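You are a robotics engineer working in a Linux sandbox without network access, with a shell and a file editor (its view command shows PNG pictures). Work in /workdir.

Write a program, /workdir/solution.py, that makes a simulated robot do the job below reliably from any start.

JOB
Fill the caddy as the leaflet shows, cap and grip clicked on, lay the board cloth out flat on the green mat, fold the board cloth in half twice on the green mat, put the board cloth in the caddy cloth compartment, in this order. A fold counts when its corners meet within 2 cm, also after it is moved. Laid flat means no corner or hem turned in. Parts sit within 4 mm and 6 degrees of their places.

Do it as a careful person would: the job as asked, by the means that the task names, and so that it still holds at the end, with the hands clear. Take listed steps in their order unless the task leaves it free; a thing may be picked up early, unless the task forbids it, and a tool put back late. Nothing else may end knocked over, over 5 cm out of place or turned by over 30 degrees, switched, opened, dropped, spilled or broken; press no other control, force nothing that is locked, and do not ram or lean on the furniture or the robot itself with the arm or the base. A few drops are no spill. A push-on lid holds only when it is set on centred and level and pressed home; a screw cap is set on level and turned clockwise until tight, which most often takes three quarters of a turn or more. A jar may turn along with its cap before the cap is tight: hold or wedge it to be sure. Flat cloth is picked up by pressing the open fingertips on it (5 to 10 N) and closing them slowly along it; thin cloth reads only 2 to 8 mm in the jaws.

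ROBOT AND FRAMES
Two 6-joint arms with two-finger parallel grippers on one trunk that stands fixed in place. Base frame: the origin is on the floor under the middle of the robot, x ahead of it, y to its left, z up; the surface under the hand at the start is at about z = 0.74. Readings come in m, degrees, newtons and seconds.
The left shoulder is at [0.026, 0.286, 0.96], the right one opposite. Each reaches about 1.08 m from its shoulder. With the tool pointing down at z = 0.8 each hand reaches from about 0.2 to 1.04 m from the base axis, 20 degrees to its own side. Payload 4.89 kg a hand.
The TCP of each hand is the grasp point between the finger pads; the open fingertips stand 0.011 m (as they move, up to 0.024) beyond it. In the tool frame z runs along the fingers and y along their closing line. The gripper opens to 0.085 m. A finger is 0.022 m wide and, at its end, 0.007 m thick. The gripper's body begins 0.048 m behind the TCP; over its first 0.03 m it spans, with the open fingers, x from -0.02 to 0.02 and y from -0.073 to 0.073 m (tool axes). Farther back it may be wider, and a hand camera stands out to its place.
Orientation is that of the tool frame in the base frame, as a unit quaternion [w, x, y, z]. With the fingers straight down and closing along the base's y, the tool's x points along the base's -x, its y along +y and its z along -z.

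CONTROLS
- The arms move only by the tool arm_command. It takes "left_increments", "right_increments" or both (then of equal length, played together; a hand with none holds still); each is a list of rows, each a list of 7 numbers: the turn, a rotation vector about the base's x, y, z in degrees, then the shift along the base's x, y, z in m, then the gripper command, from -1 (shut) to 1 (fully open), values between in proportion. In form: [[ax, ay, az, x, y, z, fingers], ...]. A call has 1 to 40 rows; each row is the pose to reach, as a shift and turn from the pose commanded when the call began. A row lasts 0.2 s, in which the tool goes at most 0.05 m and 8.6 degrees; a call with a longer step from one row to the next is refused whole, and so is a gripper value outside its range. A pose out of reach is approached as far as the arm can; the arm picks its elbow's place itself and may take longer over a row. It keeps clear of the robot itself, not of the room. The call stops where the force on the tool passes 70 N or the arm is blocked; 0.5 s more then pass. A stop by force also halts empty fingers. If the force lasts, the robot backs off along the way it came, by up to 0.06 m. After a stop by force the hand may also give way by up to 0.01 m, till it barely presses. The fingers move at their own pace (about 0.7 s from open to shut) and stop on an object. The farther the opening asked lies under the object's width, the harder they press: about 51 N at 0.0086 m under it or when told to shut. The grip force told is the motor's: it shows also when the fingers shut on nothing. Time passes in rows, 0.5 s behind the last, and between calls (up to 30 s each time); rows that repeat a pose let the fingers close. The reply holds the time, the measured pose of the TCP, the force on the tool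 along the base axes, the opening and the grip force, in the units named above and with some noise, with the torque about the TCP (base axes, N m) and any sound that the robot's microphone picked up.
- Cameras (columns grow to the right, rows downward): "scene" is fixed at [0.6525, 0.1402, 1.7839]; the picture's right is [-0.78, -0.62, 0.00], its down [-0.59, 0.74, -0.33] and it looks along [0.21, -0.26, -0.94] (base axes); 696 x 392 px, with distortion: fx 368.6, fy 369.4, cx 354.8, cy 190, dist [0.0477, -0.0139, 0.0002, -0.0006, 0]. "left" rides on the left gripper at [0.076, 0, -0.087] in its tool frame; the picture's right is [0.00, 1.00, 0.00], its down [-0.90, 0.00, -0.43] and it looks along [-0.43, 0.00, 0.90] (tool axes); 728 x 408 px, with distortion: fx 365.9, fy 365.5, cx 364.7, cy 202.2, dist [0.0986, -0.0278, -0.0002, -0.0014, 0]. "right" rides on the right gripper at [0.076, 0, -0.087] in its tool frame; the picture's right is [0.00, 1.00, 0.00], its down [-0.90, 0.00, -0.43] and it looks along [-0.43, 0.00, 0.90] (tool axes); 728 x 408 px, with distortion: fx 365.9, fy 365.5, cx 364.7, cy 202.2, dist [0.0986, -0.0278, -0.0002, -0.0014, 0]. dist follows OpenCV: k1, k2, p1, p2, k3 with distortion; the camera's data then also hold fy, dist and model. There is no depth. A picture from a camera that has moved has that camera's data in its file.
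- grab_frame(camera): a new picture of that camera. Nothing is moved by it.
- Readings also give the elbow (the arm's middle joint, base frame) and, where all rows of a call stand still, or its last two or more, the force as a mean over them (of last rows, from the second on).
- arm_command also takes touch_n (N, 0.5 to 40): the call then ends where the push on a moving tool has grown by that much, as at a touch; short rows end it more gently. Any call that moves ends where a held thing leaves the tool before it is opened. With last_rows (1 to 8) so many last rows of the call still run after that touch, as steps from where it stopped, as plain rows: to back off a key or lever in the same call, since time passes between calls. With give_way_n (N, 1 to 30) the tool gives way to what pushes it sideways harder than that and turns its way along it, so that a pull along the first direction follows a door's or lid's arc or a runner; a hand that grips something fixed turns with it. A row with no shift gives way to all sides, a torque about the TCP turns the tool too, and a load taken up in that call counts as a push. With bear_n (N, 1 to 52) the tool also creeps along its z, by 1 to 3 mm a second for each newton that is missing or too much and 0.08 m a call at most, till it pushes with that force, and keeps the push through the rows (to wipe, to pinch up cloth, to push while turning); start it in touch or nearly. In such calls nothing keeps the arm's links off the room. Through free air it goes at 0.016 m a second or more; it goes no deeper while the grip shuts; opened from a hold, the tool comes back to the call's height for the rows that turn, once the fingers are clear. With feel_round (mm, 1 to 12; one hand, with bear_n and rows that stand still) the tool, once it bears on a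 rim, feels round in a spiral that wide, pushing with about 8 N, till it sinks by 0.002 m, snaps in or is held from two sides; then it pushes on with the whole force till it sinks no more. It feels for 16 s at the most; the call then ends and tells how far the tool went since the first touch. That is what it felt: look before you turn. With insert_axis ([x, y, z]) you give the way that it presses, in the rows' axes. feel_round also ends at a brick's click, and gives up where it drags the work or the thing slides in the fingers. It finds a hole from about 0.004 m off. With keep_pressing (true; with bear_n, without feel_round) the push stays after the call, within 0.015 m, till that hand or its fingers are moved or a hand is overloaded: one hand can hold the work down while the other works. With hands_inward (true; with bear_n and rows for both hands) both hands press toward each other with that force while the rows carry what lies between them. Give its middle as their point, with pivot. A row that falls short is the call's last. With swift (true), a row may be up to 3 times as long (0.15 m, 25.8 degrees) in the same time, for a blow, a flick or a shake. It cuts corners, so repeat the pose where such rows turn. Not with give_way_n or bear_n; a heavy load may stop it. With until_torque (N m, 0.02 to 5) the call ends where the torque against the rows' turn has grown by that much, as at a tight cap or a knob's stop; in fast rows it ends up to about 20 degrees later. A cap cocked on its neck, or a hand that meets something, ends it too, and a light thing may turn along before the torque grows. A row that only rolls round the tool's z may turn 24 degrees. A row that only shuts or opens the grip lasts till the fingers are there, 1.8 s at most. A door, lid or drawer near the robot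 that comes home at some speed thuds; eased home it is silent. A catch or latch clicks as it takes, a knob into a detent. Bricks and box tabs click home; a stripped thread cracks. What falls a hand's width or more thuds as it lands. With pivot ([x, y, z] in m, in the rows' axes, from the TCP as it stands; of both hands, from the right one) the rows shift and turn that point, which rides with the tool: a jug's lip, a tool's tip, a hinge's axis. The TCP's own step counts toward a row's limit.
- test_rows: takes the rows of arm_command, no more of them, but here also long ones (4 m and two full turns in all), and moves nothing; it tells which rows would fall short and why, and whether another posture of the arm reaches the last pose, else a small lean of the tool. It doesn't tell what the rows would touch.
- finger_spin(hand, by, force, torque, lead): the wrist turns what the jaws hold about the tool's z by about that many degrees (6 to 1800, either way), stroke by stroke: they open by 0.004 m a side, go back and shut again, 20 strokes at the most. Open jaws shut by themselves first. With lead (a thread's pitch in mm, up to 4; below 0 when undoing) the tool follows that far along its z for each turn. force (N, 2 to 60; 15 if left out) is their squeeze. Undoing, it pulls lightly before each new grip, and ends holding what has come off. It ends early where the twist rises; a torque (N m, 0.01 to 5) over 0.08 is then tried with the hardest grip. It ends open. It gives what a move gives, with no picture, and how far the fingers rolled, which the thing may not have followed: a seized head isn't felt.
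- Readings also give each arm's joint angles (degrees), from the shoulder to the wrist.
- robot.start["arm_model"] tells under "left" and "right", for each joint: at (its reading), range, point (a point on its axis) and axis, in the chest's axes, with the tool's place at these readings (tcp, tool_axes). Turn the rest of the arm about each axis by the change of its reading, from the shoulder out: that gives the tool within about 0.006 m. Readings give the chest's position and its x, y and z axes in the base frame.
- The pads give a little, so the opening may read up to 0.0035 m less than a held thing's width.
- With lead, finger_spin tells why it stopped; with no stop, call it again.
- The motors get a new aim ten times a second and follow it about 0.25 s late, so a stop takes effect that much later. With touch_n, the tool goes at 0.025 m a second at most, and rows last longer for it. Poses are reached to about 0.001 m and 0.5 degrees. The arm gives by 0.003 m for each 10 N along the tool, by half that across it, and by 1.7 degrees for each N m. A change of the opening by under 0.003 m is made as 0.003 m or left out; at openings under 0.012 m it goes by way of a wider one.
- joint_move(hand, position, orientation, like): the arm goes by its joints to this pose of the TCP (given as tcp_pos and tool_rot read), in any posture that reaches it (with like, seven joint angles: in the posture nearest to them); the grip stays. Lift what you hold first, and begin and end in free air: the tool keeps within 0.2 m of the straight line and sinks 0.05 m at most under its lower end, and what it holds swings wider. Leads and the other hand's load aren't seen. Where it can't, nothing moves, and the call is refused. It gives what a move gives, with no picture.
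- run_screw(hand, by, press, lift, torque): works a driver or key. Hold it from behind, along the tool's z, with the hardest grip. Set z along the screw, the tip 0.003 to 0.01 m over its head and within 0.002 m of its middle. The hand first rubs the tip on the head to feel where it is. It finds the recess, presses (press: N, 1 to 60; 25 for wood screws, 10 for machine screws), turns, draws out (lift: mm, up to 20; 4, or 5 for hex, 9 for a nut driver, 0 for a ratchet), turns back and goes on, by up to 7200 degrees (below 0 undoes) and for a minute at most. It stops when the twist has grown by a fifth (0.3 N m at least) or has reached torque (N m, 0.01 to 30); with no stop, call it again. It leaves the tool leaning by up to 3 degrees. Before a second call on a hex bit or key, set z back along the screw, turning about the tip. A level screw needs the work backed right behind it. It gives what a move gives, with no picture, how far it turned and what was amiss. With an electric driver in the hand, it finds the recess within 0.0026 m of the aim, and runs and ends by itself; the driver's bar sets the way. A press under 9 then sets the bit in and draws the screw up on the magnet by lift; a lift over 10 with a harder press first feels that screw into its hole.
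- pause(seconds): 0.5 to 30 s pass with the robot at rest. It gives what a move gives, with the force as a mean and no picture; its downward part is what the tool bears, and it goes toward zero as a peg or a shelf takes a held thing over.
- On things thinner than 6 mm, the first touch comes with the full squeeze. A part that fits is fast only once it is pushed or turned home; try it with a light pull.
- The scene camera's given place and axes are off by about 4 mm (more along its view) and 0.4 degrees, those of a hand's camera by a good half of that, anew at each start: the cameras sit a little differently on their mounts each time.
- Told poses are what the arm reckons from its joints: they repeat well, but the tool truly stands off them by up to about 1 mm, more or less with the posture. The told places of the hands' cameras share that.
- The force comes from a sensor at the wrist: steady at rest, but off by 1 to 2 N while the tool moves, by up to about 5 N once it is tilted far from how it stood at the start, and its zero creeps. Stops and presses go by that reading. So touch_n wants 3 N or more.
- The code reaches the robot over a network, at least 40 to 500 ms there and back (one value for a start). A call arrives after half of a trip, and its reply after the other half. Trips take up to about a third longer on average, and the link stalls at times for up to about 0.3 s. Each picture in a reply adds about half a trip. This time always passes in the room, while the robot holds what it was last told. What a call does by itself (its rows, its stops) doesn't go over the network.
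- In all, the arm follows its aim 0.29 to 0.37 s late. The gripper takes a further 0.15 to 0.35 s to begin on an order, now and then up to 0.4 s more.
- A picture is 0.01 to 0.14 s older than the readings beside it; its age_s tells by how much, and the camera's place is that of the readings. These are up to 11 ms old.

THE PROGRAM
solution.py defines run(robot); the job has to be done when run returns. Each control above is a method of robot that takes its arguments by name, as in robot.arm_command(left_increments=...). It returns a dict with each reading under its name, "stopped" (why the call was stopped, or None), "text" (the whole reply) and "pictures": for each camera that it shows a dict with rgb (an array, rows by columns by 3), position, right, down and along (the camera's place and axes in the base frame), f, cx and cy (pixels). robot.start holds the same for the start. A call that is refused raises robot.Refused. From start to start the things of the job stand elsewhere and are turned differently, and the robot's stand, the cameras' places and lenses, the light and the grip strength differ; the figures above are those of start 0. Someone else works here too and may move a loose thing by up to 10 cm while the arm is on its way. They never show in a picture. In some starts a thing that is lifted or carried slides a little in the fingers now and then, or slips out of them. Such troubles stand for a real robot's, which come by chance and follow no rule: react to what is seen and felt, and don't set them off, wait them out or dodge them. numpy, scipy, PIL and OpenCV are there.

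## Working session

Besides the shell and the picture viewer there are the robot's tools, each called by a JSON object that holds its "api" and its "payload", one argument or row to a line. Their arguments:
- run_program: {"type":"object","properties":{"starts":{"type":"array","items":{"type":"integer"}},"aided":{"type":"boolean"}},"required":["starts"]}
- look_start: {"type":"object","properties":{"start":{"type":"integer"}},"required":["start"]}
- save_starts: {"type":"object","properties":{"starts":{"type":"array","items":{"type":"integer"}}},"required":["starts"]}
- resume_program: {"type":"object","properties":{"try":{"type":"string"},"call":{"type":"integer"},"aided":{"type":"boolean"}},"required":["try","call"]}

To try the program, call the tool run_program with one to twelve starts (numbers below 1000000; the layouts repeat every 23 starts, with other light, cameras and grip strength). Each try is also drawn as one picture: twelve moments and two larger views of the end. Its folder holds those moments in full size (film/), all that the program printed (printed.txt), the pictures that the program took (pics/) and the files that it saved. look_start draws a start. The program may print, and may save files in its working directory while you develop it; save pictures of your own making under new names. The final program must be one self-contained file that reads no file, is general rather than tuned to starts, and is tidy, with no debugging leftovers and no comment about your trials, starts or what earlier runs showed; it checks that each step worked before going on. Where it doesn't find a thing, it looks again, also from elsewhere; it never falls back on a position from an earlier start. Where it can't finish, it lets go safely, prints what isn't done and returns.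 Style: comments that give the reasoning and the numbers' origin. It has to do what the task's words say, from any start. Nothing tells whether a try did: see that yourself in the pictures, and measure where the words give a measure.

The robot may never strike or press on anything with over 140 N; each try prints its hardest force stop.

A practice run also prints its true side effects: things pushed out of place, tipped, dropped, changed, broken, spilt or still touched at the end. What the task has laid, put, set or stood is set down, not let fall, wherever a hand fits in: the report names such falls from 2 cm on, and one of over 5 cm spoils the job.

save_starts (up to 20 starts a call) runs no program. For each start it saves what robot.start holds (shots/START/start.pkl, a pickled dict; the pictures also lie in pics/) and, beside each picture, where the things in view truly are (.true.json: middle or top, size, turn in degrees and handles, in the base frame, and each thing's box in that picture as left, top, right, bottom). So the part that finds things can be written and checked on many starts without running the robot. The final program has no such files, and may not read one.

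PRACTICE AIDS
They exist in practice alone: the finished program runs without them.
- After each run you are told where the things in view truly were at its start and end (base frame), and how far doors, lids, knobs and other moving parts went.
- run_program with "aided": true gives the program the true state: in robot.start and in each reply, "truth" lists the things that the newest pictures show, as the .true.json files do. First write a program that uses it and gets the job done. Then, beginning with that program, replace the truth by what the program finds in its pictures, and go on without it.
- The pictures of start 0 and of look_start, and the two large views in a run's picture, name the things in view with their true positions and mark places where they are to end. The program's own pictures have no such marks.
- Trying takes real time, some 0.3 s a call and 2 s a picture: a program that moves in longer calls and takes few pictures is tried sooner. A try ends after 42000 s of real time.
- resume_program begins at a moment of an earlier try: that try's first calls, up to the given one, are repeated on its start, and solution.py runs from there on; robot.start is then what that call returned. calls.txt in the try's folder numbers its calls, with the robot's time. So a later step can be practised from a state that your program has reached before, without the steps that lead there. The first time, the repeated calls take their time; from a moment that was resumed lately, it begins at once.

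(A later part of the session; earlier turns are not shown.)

{"api": "run_program", "payload": {
  "starts": [46,47,49,50,51,52,55,57,58,60,61,64],
  "aided": true
}}

```text
start 46: the program ran to its end; ended at 1538 s after 711 calls; force stops 0; side effects: none; picture: runs/085_start46/film.png
truly, at the start (base frame, m): kit caddy middle [0.789, -0.145, 0.76], turned -145.0 degrees; kit pen middle [0.945, -0.478, 0.812], turned -90.0 degrees; kit pen middle [0.945, -0.386, 0.812], turned -90.0 degrees; kit pen middle [0.945, -0.524, 0.812], turned -90.0 degrees; kit pen middle [0.945, -0.432, 0.812], turned -90.0 degrees; cleaner bottle middle [0.655, -0.416, 0.798], turned 12.0 degrees; eraser pad middle [1.045, -0.431, 0.751], turned 72.0 degrees; spray cap middle [0.698, -0.48, 0.755], turned 83.0 degrees; eraser grip middle [0.811, -0.456, 0.751], turned -10.0 degrees; board cloth middle [0.79, 0.314, 0.761], its own corners [[0.676, 0.291, 0.743], [0.779, 0.32, 0.741], [0.885, 0.412, 0.741], [0.739, 0.26, 0.794]], 20% lying open; green mat top [0.835, 0.058, 0.742], turned -90.0 degrees; caddy cloth compartment top [0.759, -0.103, 0.746], turned -145.0 degrees
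truly, at the end (base frame, m): kit caddy middle [0.753, -0.301, 0.758], turned -91.0 degrees; kit pen middle [0.889, -0.22, 0.812], turned -14.0 degrees; kit pen middle [0.888, -0.257, 0.812], turned 37.0 degrees; kit pen middle [0.887, -0.292, 0.812], turned 2.0 degrees; kit pen middle [0.887, -0.329, 0.812], turned 0.0 degrees; cleaner bottle middle [0.857, -0.376, 0.803], turned 80.0 degrees; eraser pad middle [0.836, -0.266, 0.782], turned 89.0 degrees; spray cap middle [0.857, -0.376, 0.851], turned 158.0 degrees; eraser grip middle [0.836, -0.266, 0.797], turned 89.0 degrees; board cloth middle [0.757, 0.057, 0.745], its own corners [[0.83, 0.198, 0.749], [0.831, 0.198, 0.747], [0.826, -0.091, 0.743], [0.828, -0.083, 0.744]], 50% lying open; green mat top [0.835, 0.058, 0.742], turned -90.0 degrees; caddy cloth compartment top [0.701, -0.3, 0.744], turned -91.0 degrees
SLIPPED pad 59.7000 [ 1.0497 -0.4143  0.7711]
   found pad [ 1.0453 -0.4318  0.74  ] 1.0000
SLIPPED pad 88.0000 [ 1.0516 -0.4149  0.7708]
   found pad [ 1.0464 -0.4327  0.74  ] 1.0000
DONE filling the caddy 357
FLAT 600
FOLD1 [0.002 0.004]
FOLD2 gross
SPOILT
FLAT 918
FOLD1 [0.007 0.009]
SPOILT
FLAT 1066
FOLD1 [0.014 0.027]
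SPOILT
FLAT 1190
FOLD1 [0.002 0.002]
SPOILT
FLAT 1345
FOLD1 [0.015 0.034]
SPOILT
FLAT 1468
FOLD1 [0.004 0.006]
SPOILT
Not done: spreading, folding and stowing the cloth, because the cloth is not folded and stowed.

start 47: the program ran to its end; ended at 1554 s after 678 calls; force stops 0; side effects: none; picture: runs/085_start47/film.png
truly, at the start (base frame, m): kit caddy middle [0.814, -0.057, 0.76], turned -106.0 degrees; kit pen middle [0.945, -0.428, 0.812], turned -90.0 degrees; kit pen middle [0.945, -0.336, 0.812], turned -90.0 degrees; kit pen middle [0.945, -0.474, 0.812], turned -90.0 degrees; kit pen middle [0.945, -0.382, 0.812], turned -90.0 degrees; cleaner bottle middle [0.83, -0.413, 0.798], turned 84.0 degrees; eraser pad middle [0.701, -0.431, 0.751], turned -91.0 degrees; spray cap middle [0.903, -0.46, 0.755], turned 94.0 degrees; eraser grip middle [1.088, -0.351, 0.751], turned 43.0 degrees; board cloth middle [0.807, 0.395, 0.761], its own corners [[0.713, 0.338, 0.741], [0.814, 0.37, 0.741], [0.873, 0.502, 0.741], [0.808, 0.344, 0.751]], 20% lying open; green mat top [0.835, 0.108, 0.742], turned -90.0 degrees; caddy cloth compartment top [0.764, -0.043, 0.746], turned -106.0 degrees
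truly, at the end (base frame, m): kit caddy middle [0.754, -0.294, 0.758], turned -90.0 degrees; kit pen middle [0.888, -0.212, 0.812], turned -26.0 degrees; kit pen middle [0.888, -0.248, 0.812], turned 35.0 degrees; kit pen middle [0.888, -0.285, 0.812], turned 0.0 degrees; kit pen middle [0.888, -0.32, 0.812], turned -4.0 degrees; cleaner bottle middle [0.859, -0.369, 0.803], turned 118.0 degrees; eraser pad middle [0.837, -0.26, 0.782], turned -90.0 degrees; spray cap middle [0.859, -0.369, 0.851], turned 129.0 degrees; eraser grip middle [0.837, -0.26, 0.797], turned 90.0 degrees; board cloth middle [0.658, 0.107, 0.731], its own corners [[0.566, -0.039, 0.667], [0.566, 0.252, 0.664], [0.794, 0.255, 0.743], [0.796, -0.04, 0.743]], 78% lying open; green mat top [0.835, 0.108, 0.742], turned -90.0 degrees; caddy cloth compartment top [0.702, -0.294, 0.744], turned -90.0 degrees
SLIPPED grip 116.0000 [ 1.0725 -0.3537  0.8932]
   found grip [ 1.0819 -0.3458  0.74  ] 1.0000
DONE filling the caddy 351
FLAT 806
FOLD1 [0.009 0.009]
SPOILT
FLAT 969
FOLD1 [0.021 0.056]
SPOILT
FLAT 1127
FOLD1 [0.012 0.019]
SPOILT
FLAT 1411
FOLD1 [0.002 0.004]
SPOILT
Not done: spreading, folding and stowing the cloth, because time cap.

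start 49: the program ran to its end; ended at 1550 s after 652 calls; force stops 0; side effects: none; picture: runs/085_start49/film.png
truly, at the start (base frame, m): kit caddy middle [0.765, -0.004, 0.76], turned -161.0 degrees; kit pen middle [0.945, -0.328, 0.812], turned -90.0 degrees; kit pen middle [0.945, -0.236, 0.812], turned -90.0 degrees; kit pen middle [0.945, -0.374, 0.812], turned -90.0 degrees; kit pen middle [0.945, -0.282, 0.812], turned -90.0 degrees; cleaner bottle middle [0.837, -0.258, 0.798], turned -160.0 degrees; eraser pad middle [0.697, -0.271, 0.751], turned -45.0 degrees; spray cap middle [1.033, -0.386, 0.755], turned -31.0 degrees; eraser grip middle [0.875, -0.49, 0.751], turned -152.0 degrees; board cloth middle [0.877, 0.426, 0.759], its own corners [[0.771, 0.399, 0.741], [0.873, 0.407, 0.741], [0.978, 0.521, 0.741], [0.863, 0.364, 0.743]], 26% lying open; green mat top [0.835, 0.208, 0.742], turned -90.0 degrees; caddy cloth compartment top [0.748, 0.046, 0.746], turned -161.0 degrees
truly, at the end (base frame, m): kit caddy middle [0.754, -0.193, 0.758], turned -90.0 degrees; kit pen middle [0.887, -0.109, 0.812], turned -1.0 degrees; kit pen middle [0.888, -0.146, 0.812], turned 39.0 degrees; kit pen middle [0.888, -0.181, 0.812], turned -1.0 degrees; kit pen middle [0.888, -0.218, 0.812], turned -12.0 degrees; cleaner bottle middle [0.859, -0.265, 0.803], turned -80.0 degrees; eraser pad middle [0.835, -0.158, 0.782], turned 90.0 degrees; spray cap middle [0.859, -0.265, 0.851], turned 58.0 degrees; eraser grip middle [0.835, -0.158, 0.797], turned -90.0 degrees; board cloth middle [0.661, 0.217, 0.732], its own corners [[0.797, 0.365, 0.746], [0.571, 0.36, 0.671], [0.564, 0.07, 0.668], [0.798, 0.076, 0.752]], 79% lying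 open; green mat top [0.835, 0.208, 0.742], turned -90.0 degrees; caddy cloth compartment top [0.702, -0.193, 0.744], turned -90.0 degrees
SLIPPED grip 103.2000 [ 0.8399 -0.2417  0.9178]
   found grip [ 0.8523 -0.3214  0.74  ] 1.0000
DONE filling the caddy 366
FLAT 608
FOLD1 [0.002 0.003]
FOLD2 gross
SPOILT
FLAT 1166
FOLD1 [0.006 0.008]
SPOILT
Not done: spreading, folding and stowing the cloth, because time cap.

start 50: the program ran to its end; ended at 1145 s after 447 calls; force stops 0; side effects: none; picture: runs/085_start50/film.png
truly, at the start (base frame, m): kit caddy middle [0.798, -0.118, 0.759], turned -111.0 degrees; kit pen middle [0.945, -0.428, 0.812], turned -90.0 degrees; kit pen middle [0.945, -0.336, 0.812], turned -90.0 degrees; kit pen middle [0.945, -0.474, 0.812], turned -90.0 degrees; kit pen middle [0.945, -0.382, 0.812], turned -90.0 degrees; cleaner bottle middle [0.866, -0.329, 0.798], turned -16.0 degrees; eraser pad middle [0.85, -0.508, 0.751], turned -65.0 degrees; spray cap middle [1.013, -0.329, 0.755], turned 27.0 degrees; eraser grip middle [0.757, -0.37, 0.751], turned -161.0 degrees; board cloth middle [0.825, 0.334, 0.761], its own corners [[0.769, 0.238, 0.744], [0.814, 0.323, 0.741], [0.835, 0.477, 0.741], [0.817, 0.282, 0.787]], 20% lying open; green mat top [0.835, 0.108, 0.742], turned -90.0 degrees; caddy cloth compartment top [0.75, -0.1, 0.746], turned -111.0 degrees
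truly, at the end (base frame, m): kit caddy middle [0.754, -0.295, 0.758], turned -90.0 degrees; kit pen middle [0.887, -0.212, 0.812], turned -18.0 degrees; kit pen middle [0.888, -0.249, 0.812], turned 24.0 degrees; kit pen middle [0.888, -0.285, 0.812], turned 0.0 degrees; kit pen middle [0.888, -0.32, 0.812], turned -6.0 degrees; cleaner bottle middle [0.859, -0.369, 0.803], turned 14.0 degrees; eraser pad middle [0.837, -0.26, 0.782], turned -90.0 degrees; spray cap middle [0.859, -0.369, 0.851], turned 54.0 degrees; eraser grip middle [0.837, -0.26, 0.797], turned -90.0 degrees; board cloth middle [0.699, -0.292, 0.749], its own corners [[0.77, -0.22, 0.745], [0.763, -0.218, 0.758], [0.737, -0.225, 0.745], [0.766, -0.223, 0.745]], 27% lying open; green mat top [0.835, 0.108, 0.742], turned -90.0 degrees; caddy cloth compartment top [0.702, -0.296, 0.744], turned -90.0 degrees
MOVED grip False
MOVED blue pen False
DONE filling the caddy 462
FLAT 848
FOLD1 [0.006 0.013]
FOLD2 970 est 20 [  5 -15  12] [152 152] true 19
FOLD2 1003 est 12 [-6 -8  7] [153 154] true 16
STOWED 1138 est 10 [-8  1  6] [150 154] true 33
DONE spreading, folding and stowing the cloth 1138

start 51: the program ran to its end; ended at 1547 s after 640 calls; force stops 0; side effects: none; picture: runs/085_start51/film.png
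truly, at the start (base frame, m): kit caddy middle [0.852, -0.216, 0.759], turned 103.0 degrees; kit pen middle [0.945, -0.528, 0.812], turned -90.0 degrees; kit pen middle [0.945, -0.436, 0.812], turned -90.0 degrees; kit pen middle [0.945, -0.574, 0.812], turned -90.0 degrees; kit pen middle [0.945, -0.482, 0.812], turned -90.0 degrees; cleaner bottle middle [0.652, -0.519, 0.798], turned 86.0 degrees; eraser pad middle [0.814, -0.468, 0.751], turned 1.0 degrees; spray cap middle [0.998, -0.539, 0.755], turned -129.0 degrees; eraser grip middle [0.866, -0.66, 0.751], turned -68.0 degrees; board cloth middle [0.836, 0.192, 0.763], its own corners [[0.731, 0.125, 0.745], [0.826, 0.184, 0.741], [0.894, 0.309, 0.743], [0.846, 0.125, 0.743]], 22% lying open; green mat top [0.835, 0.008, 0.742], turned -90.0 degrees; caddy cloth compartment top [0.903, -0.204, 0.746], turned 103.0 degrees
truly, at the end (base frame, m): kit caddy middle [0.755, -0.299, 0.758], turned -90.0 degrees; kit pen middle [0.889, -0.217, 0.812], turned 97.0 degrees; kit pen middle [0.889, -0.253, 0.812], turned 75.0 degrees; kit pen middle [0.889, -0.29, 0.812], turned 29.0 degrees; kit pen middle [0.889, -0.325, 0.812], turned 22.0 degrees; cleaner bottle middle [0.858, -0.374, 0.803], turned -74.0 degrees; eraser pad middle [0.837, -0.266, 0.782], turned -90.0 degrees; spray cap middle [0.858, -0.374, 0.851], turned 60.0 degrees; eraser grip middle [0.837, -0.266, 0.797], turned 90.0 degrees; board cloth middle [0.764, 0.027, 0.747], its own corners [[0.913, -0.103, 0.743], [0.697, -0.101, 0.759], [0.652, 0.17, 0.743], [0.899, 0.123, 0.755]], 72% lying open; green mat top [0.835, 0.008, 0.742], turned -90.0 degrees; caddy cloth compartment top [0.703, -0.299, 0.744], turned -90.0 degrees
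boxed in cap
DONE filling the caddy 308
FLAT 605
FOLD1 [0.004 0.008]
SPOILT
FLAT 767
FOLD1 [0.002 0.005]
SPOILT
FLAT 931
FOLD1 [0.008 0.018]
FOLD2 1044 est 10 [ -2 -10   3] [150 155] true 15
FOLD2 1074 est 12 [ -2 -11   4] [150 154] true 13
STOWED 1201 est 37 [ 27 -25   5] [162 170] true 45
SPOILT
Not done: spreading, folding and stowing the cloth, because time cap.

start 52: the program ran to its end; ended at 1507 s after 670 calls; force stops 0; side effects: none; picture: runs/085_start52/film.png
truly, at the start (base frame, m): kit caddy middle [0.814, -0.053, 0.76], turned -120.0 degrees; kit pen middle [0.945, -0.428, 0.812], turned -90.0 degrees; kit pen middle [0.945, -0.336, 0.812], turned -90.0 degrees; kit pen middle [0.945, -0.474, 0.812], turned -90.0 degrees; kit pen middle [0.945, -0.382, 0.812], turned -90.0 degrees; cleaner bottle middle [1.032, -0.283, 0.798], turned 111.0 degrees; eraser pad middle [1.009, -0.597, 0.751], turned -135.0 degrees; spray cap middle [0.739, -0.352, 0.755], turned 40.0 degrees; eraser grip middle [0.786, -0.541, 0.751], turned -32.0 degrees; board cloth middle [0.824, 0.338, 0.76], its own corners [[0.771, 0.249, 0.744], [0.809, 0.329, 0.741], [0.829, 0.483, 0.741], [0.876, 0.272, 0.745]], 20% lying open; green mat top [0.835, 0.108, 0.742], turned -90.0 degrees; caddy cloth compartment top [0.769, -0.026, 0.746], turned -120.0 degrees
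truly, at the end (base frame, m): kit caddy middle [0.751, -0.295, 0.758], turned -90.0 degrees; kit pen middle [0.886, -0.213, 0.812], turned -13.0 degrees; kit pen middle [0.886, -0.25, 0.812], turned 38.0 degrees; kit pen middle [0.885, -0.285, 0.812], turned 0.0 degrees; kit pen middle [0.885, -0.321, 0.812], turned -1.0 degrees; cleaner bottle middle [0.856, -0.369, 0.803], turned 146.0 degrees; eraser pad middle [0.834, -0.26, 0.782], turned -91.0 degrees; spray cap middle [0.856, -0.369, 0.851], turned 81.0 degrees; eraser grip middle [0.834, -0.26, 0.797], turned 89.0 degrees; board cloth middle [0.78, 0.154, 0.744], its own corners [[0.964, 0.256, 0.743], [0.859, -0.019, 0.743], [0.6, 0.053, 0.741], [0.682, 0.33, 0.741]], 95% lying open; green mat top [0.835, 0.108, 0.742], turned -90.0 degrees; caddy cloth compartment top [0.699, -0.294, 0.744], turned -90.0 degrees
DONE filling the caddy 307
FLAT 550
FOLD1 [0.006 0.011]
SPOILT
Not done: spreading, folding and stowing the cloth, because time cap.

start 55: the program ran to its end; ended at 1626 s after 631 calls; force stops 0; side effects: none; picture: runs/085_start55/film.png
truly, at the start (base frame, m): kit caddy middle [0.881, -0.304, 0.758], turned -89.0 degrees; kit pen middle [0.945, -0.528, 0.812], turned -90.0 degrees; kit pen middle [0.945, -0.436, 0.812], turned -90.0 degrees; kit pen middle [0.945, -0.574, 0.812], turned -90.0 degrees; kit pen middle [0.945, -0.482, 0.812], turned -90.0 degrees; cleaner bottle middle [0.956, -0.623, 0.798], turned 35.0 degrees; eraser pad middle [0.653, -0.49, 0.751], turned -156.0 degrees; spray cap middle [1.027, -0.49, 0.755], turned 69.0 degrees; eraser grip middle [0.789, -0.506, 0.751], turned -138.0 degrees; board cloth middle [0.882, 0.263,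 0.758], its own corners [[0.772, 0.229, 0.742], [0.879, 0.228, 0.741], [0.927, 0.386, 0.745], [0.921, 0.161, 0.743]], 30% lying open; green mat top [0.835, 0.008, 0.742], turned -90.0 degrees; caddy cloth compartment top [0.829, -0.305, 0.744], turned -89.0 degrees
truly, at the end (base frame, m): kit caddy middle [0.756, -0.3, 0.758], turned -90.0 degrees; kit pen middle [0.89, -0.217, 0.812], turned -57.0 degrees; kit pen middle [0.89, -0.254, 0.812], turned 34.0 degrees; kit pen middle [0.89, -0.29, 0.812], turned 1.0 degrees; kit pen middle [0.89, -0.325, 0.812], turned 1.0 degrees; cleaner bottle middle [0.861, -0.373, 0.803], turned -118.0 degrees; eraser pad middle [0.839, -0.266, 0.782], turned -90.0 degrees; spray cap middle [0.861, -0.373, 0.851], turned 72.0 degrees; eraser grip middle [0.839, -0.266, 0.797], turned -90.0 degrees; board cloth middle [0.78, 0.021, 0.746], its own corners [[0.845, 0.084, 0.743], [0.847, 0.093, 0.743], [0.843, 0.105, 0.743], [0.845, 0.099, 0.748]], 27% lying open; green mat top [0.835, 0.008, 0.742], turned -90.0 degrees; caddy cloth compartment top [0.704, -0.3, 0.744], turned -90.0 degrees
NOT IN PLACE cap
   found cap [ 0.9278 -0.3748  0.8365] 1.0000
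MOVED green pen False
  felt green pen 7 [-0.0012 -0.0016 -0.0003] [ 1.1  -0.09  6.23] 0.0156
DONE filling the caddy 434
FLAT 804
FOLD1 [0.009 0.01 ]
SPOILT
FLAT 977
FOLD1 [0.008 0.011]
SPOILT
FLAT 1248
FOLD1 [0.004 0.006]
SPOILT
FLAT 1421
FOLD1 [0.004 0.006]
FOLD2 1538 est 18 [  5 -16   5] [152 150] true 18
FOLD2 1571 est 15 [  5 -15   2] [152 157] true 20
FOLD2 1603 est 7 [ 3 -6  2] [151 158] true 21
SPOILT
Not done: spreading, folding and stowing the cloth, because time cap.

start 57: the program ran to its end; ended at 1527 s after 641 calls; force stops 0; side effects: none; picture: runs/085_start57/film.png
truly, at the start (base frame, m): kit caddy middle [0.781, -0.127, 0.76], turned 167.0 degrees; kit pen middle [0.945, -0.428, 0.812], turned -90.0 degrees; kit pen middle [0.945, -0.336, 0.812], turned -90.0 degrees; kit pen middle [0.945, -0.474, 0.812], turned -90.0 degrees; kit pen middle [0.945, -0.382, 0.812], turned -90.0 degrees; cleaner bottle middle [0.87, -0.523, 0.798], turned -34.0 degrees; eraser pad middle [0.756, -0.466, 0.751], turned 89.0 degrees; spray cap middle [0.966, -0.162, 0.755], turned -58.0 degrees; eraser grip middle [1.066, -0.376, 0.751], turned -135.0 degrees; board cloth middle [0.834, 0.303, 0.76], its own corners [[0.743, 0.262, 0.743], [0.836, 0.3, 0.741], [0.885, 0.395, 0.749], [0.846, 0.228, 0.743]], 23% lying open; green mat top [0.835, 0.108, 0.742], turned -90.0 degrees; caddy cloth compartment top [0.793, -0.076, 0.746], turned 167.0 degrees
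truly, at the end (base frame, m): kit caddy middle [0.755, -0.292, 0.758], turned -90.0 degrees; kit pen middle [0.889, -0.21, 0.812], turned 24.0 degrees; kit pen middle [0.889, -0.246, 0.812], turned 40.0 degrees; kit pen middle [0.889, -0.282, 0.812], turned 20.0 degrees; kit pen middle [0.89, -0.318, 0.812], turned 19.0 degrees; cleaner bottle middle [0.859, -0.365, 0.803], turned 90.0 degrees; eraser pad middle [0.836, -0.257, 0.782], turned -90.0 degrees; spray cap middle [0.859, -0.365, 0.851], turned 42.0 degrees; eraser grip middle [0.836, -0.257, 0.797], turned -90.0 degrees; board cloth middle [0.656, 0.112, 0.73], its own corners [[0.563, -0.034, 0.667], [0.562, 0.253, 0.659], [0.789, 0.262, 0.743], [0.797, -0.033, 0.743]], 78% lying open; green mat top [0.835, 0.108, 0.742], turned -90.0 degrees; caddy cloth compartment top [0.703, -0.292, 0.744], turned -90.0 degrees
MOVED pad False
DONE filling the caddy 344
FLAT 697
FOLD1 [0.004 0.007]
SPOILT
FLAT 871
FOLD1 [0.004 0.004]
SPOILT
FLAT 1043
FOLD1 [0.003 0.005]
SPOILT
FLAT 1209
FOLD1 [0.004 0.005]
SPOILT
FLAT 1378
FOLD1 [0.002 0.004]
SPOILT
Not done: spreading, folding and stowing the cloth, because time cap.

start 58: the program ran to its end; ended at 1518 s after 684 calls; force stops 0; side effects: none; picture: runs/085_start58/film.png
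truly, at the start (base frame, m): kit caddy middle [0.853, -0.157, 0.76], turned 156.0 degrees; kit pen middle [0.945, -0.478, 0.812], turned -90.0 degrees; kit pen middle [0.945, -0.386, 0.812], turned -90.0 degrees; kit pen middle [0.945, -0.524, 0.812], turned -90.0 degrees; kit pen middle [0.945, -0.432, 0.812], turned -90.0 degrees; cleaner bottle middle [1.102, -0.404, 0.798], turned 13.0 degrees; eraser pad middle [0.718, -0.5, 0.751], turned -18.0 degrees; spray cap middle [0.838, -0.606, 0.755], turned 59.0 degrees; eraser grip middle [0.686, -0.398, 0.751], turned -14.0 degrees; board cloth middle [0.832, 0.259, 0.759], its own corners [[0.74, 0.218, 0.743], [0.835, 0.244, 0.741], [0.939, 0.362, 0.741], [0.846, 0.171, 0.755]], 21% lying open; green mat top [0.835, 0.058, 0.742], turned -90.0 degrees; caddy cloth compartment top [0.874, -0.11, 0.746], turned 156.0 degrees
truly, at the end (base frame, m): kit caddy middle [0.753, -0.301, 0.758], turned -91.0 degrees; kit pen middle [0.888, -0.221, 0.812], turned 34.0 degrees; kit pen middle [0.888, -0.257, 0.812], turned 39.0 degrees; kit pen middle [0.887, -0.293, 0.812], turned 28.0 degrees; kit pen middle [0.887, -0.329, 0.812], turned 22.0 degrees; cleaner bottle middle [0.856, -0.376, 0.803], turned 135.0 degrees; eraser pad middle [0.835, -0.268, 0.782], turned 89.0 degrees; spray cap middle [0.856, -0.376, 0.851], turned -160.0 degrees; eraser grip middle [0.835, -0.268, 0.797], turned 89.0 degrees; board cloth middle [0.659, 0.058, 0.731], its own corners [[0.792, 0.21, 0.743], [0.565, 0.201, 0.664], [0.568, -0.089, 0.668], [0.799, -0.088, 0.743]], 78% lying open; green mat top [0.835, 0.058, 0.742], turned -90.0 degrees; caddy cloth compartment top [0.701, -0.3, 0.744], turned -91.0 degrees
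DONE filling the caddy 277
FLAT 517
FOLD1 [0.005 0.009]
FOLD2 624 est 16 [  4 -16   3] [149 152] true 17
FOLD2 652 est 15 [  4 -14   2] [150 159] true 26
FOLD2 679 est 6 [ 3 -5  1] [149 160] true 27
SPOILT
FLAT 918
FOLD1 [0.006 0.008]
SPOILT
FLAT 1074
FOLD1 [0.004 0.005]
SPOILT
FLAT 1239
FOLD1 [0.008 0.012]
SPOILT
FLAT 1390
FOLD1 [0.002 0.002]
SPOILT
Not done: spreading, folding and stowing the cloth, because time cap.

start 60: the program ran to its end; ended at 1514 s after 678 calls; force stops 0; side effects: none; picture: runs/085_start60/film.png
truly, at the start (base frame, m): kit caddy middle [0.879, -0.101, 0.76], turned 162.0 degrees; kit pen middle [0.945, -0.428, 0.812], turned -90.0 degrees; kit pen middle [0.945, -0.336, 0.812], turned -90.0 degrees; kit pen middle [0.945, -0.474, 0.812], turned -90.0 degrees; kit pen middle [0.945, -0.382, 0.812], turned -90.0 degrees; cleaner bottle middle [0.699, -0.504, 0.798], turned -116.0 degrees; eraser pad middle [0.641, -0.366, 0.751], turned 87.0 degrees; spray cap middle [1.026, -0.375, 0.755], turned 13.0 degrees; eraser grip middle [0.819, -0.423, 0.751], turned 100.0 degrees; board cloth middle [0.777, 0.317, 0.756], its own corners [[0.678, 0.297, 0.741], [0.766, 0.324, 0.741], [0.863, 0.415, 0.742], [0.778, 0.241, 0.743]], 28% lying open; green mat top [0.835, 0.108, 0.742], turned -90.0 degrees; caddy cloth compartment top [0.896, -0.052, 0.746], turned 162.0 degrees
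truly, at the end (base frame, m): kit caddy middle [0.756, -0.292, 0.758], turned -90.0 degrees; kit pen middle [0.89, -0.21, 0.812], turned 30.0 degrees; kit pen middle [0.89, -0.246, 0.812], turned 34.0 degrees; kit pen middle [0.89, -0.282, 0.812], turned 27.0 degrees; kit pen middle [0.89, -0.318, 0.812], turned 23.0 degrees; cleaner bottle middle [0.86, -0.367, 0.803], turned 23.0 degrees; eraser pad middle [0.836, -0.259, 0.782], turned -90.0 degrees; spray cap middle [0.86, -0.367, 0.851], turned 136.0 degrees; eraser grip middle [0.836, -0.259, 0.797], turned -90.0 degrees; board cloth middle [0.809, 0.111, 0.743], its own corners [[0.955, -0.041, 0.745], [0.961, 0.256, 0.75], [0.664, 0.263, 0.743], [0.658, -0.033, 0.743]], 100% lying open; green mat top [0.835, 0.108, 0.742], turned -90.0 degrees; caddy cloth compartment top [0.704, -0.292, 0.744], turned -90.0 degrees
MOVED green pen False
  felt green pen 7 [-0.0048  0.0018  0.0001] [ 0.48 -0.92  6.51] 0.0156
DONE filling the caddy 333
FLAT 562
FOLD1 [0.004 0.009]
SPOILT
FLAT 768
FOLD1 [0.004 0.006]
SPOILT
FLAT 977
FOLD1 [0.002 0.004]
SPOILT
FLAT 1268
FOLD1 [0.004 0.009]
SPOILT
Not done: spreading, folding and stowing the cloth, because time cap.

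start 61: the program ran to its end; ended at 1507 s after 661 calls; force stops 0; side effects: none; picture: runs/085_start61/film.png
truly, at the start (base frame, m): kit caddy middle [0.804, -0.075, 0.76], turned -117.0 degrees; kit pen middle [0.945, -0.428, 0.812], turned -90.0 degrees; kit pen middle [0.945, -0.336, 0.812], turned -90.0 degrees; kit pen middle [0.945, -0.474, 0.812], turned -90.0 degrees; kit pen middle [0.945, -0.382, 0.812], turned -90.0 degrees; cleaner bottle middle [1.066, -0.413, 0.798], turned -94.0 degrees; eraser pad middle [0.724, -0.311, 0.751], turned 73.0 degrees; spray cap middle [0.892, -0.27, 0.755], turned 34.0 degrees; eraser grip middle [0.875, -0.367, 0.751], turned 83.0 degrees; board cloth middle [0.864, 0.303, 0.761], its own corners [[0.786, 0.222, 0.746], [0.854, 0.292, 0.741], [0.876, 0.432, 0.741], [0.848, 0.232, 0.782]], 20% lying open; green mat top [0.835, 0.108, 0.742], turned -90.0 degrees; caddy cloth compartment top [0.758, -0.052, 0.746], turned -117.0 degrees
truly, at the end (base frame, m): kit caddy middle [0.756, -0.295, 0.758], turned -90.0 degrees; kit pen middle [0.889, -0.213, 0.812], turned -10.0 degrees; kit pen middle [0.89, -0.249, 0.812], turned 45.0 degrees; kit pen middle [0.89, -0.284, 0.812], turned 0.0 degrees; kit pen middle [0.89, -0.321, 0.812], turned -7.0 degrees; cleaner bottle middle [0.86, -0.369, 0.803], turned -55.0 degrees; eraser pad middle [0.838, -0.262, 0.782], turned 91.0 degrees; spray cap middle [0.86, -0.369, 0.851], turned 70.0 degrees; eraser grip middle [0.838, -0.262, 0.797], turned 91.0 degrees; board cloth middle [0.764, 0.094, 0.759], its own corners [[0.661, 0.029, 0.743], [0.762, 0.172, 0.747], [0.785, 0.147, 0.743], [0.649, 0.006, 0.753]], 27% lying open; green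 mat top [0.835, 0.108, 0.742], turned -90.0 degrees; caddy cloth compartment top [0.704, -0.296, 0.744], turned -90.0 degrees
SLIPPED grip 107.6000 [ 0.869  -0.4033  0.9065]
   found grip [ 0.8777 -0.3907  0.74  ] 1.0000
NOT IN PLACE bottle
   found bottle [ 0.8231 -0.1894  0.7462] 1.0000
DONE filling the caddy 380
FLAT 656
FOLD1 [0.005 0.005]
SPOILT
FLAT 818
FOLD1 [0.003 0.006]
SPOILT
FLAT 976
FOLD1 [0.005 0.007]
SPOILT
FLAT 1136
FOLD1 [0.007 0.02 ]
FOLD2 1234 est 17 [-12  11   1] [149 147] true 32
FOLD2 1262 est 13 [-6 11  1] [146 148] true 29
STOWED gross
SPOILT
Not done: spreading, folding and stowing the cloth, because time cap.

start 64: the program ran to its end; ended at 1568 s after 714 calls; force stops 0; side effects: none; picture: runs/085_start64/film.png
truly, at the start (base frame, m): kit caddy middle [0.794, -0.119, 0.759], turned -112.0 degrees; kit pen middle [0.945, -0.428, 0.812], turned -90.0 degrees; kit pen middle [0.945, -0.336, 0.812], turned -90.0 degrees; kit pen middle [0.945, -0.474, 0.812], turned -90.0 degrees; kit pen middle [0.945, -0.382, 0.812], turned -90.0 degrees; cleaner bottle middle [1.045, -0.321, 0.798], turned -108.0 degrees; eraser pad middle [0.74, -0.369, 0.751], turned 91.0 degrees; spray cap middle [1.022, -0.413, 0.755], turned -68.0 degrees; eraser grip middle [0.854, -0.412, 0.751], turned -12.0 degrees; board cloth middle [0.842, 0.327, 0.762], its own corners [[0.782, 0.236, 0.747], [0.821, 0.331, 0.741], [0.87, 0.465, 0.741], [0.839, 0.269, 0.764]], 19% lying open; green mat top [0.835, 0.108, 0.742], turned -90.0 degrees; caddy cloth compartment top [0.746, -0.099, 0.746], turned -112.0 degrees
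truly, at the end (base frame, m): kit caddy middle [0.755, -0.289, 0.758], turned -90.0 degrees; kit pen middle [0.888, -0.207, 0.812], turned -31.0 degrees; kit pen middle [0.888, -0.242, 0.812], turned 41.0 degrees; kit pen middle [0.889, -0.278, 0.812], turned -2.0 degrees; kit pen middle [0.889, -0.315, 0.812], turned -7.0 degrees; cleaner bottle middle [0.86, -0.362, 0.803], turned -81.0 degrees; eraser pad middle [0.837, -0.254, 0.782], turned 90.0 degrees; spray cap middle [0.86, -0.362, 0.851], turned -31.0 degrees; eraser grip middle [0.837, -0.254, 0.797], turned 90.0 degrees; board cloth middle [0.756, 0.108, 0.745], its own corners [[0.829, -0.037, 0.743], [0.816, 0.234, 0.747], [0.827, 0.247, 0.745], [0.828, -0.031, 0.745]], 50% lying open; green mat top [0.835, 0.108, 0.742], turned -90.0 degrees; caddy cloth compartment top [0.703, -0.29, 0.744], turned -90.0 degrees
NOT IN PLACE bottle
   found bottle [ 0.8414 -0.226   0.7468] 1.0000
DONE filling the caddy 301
FLAT 1486
FOLD1 [0.004 0.021]
SPOILT
Not done: spreading, folding and stowing the cloth, because time cap.
```

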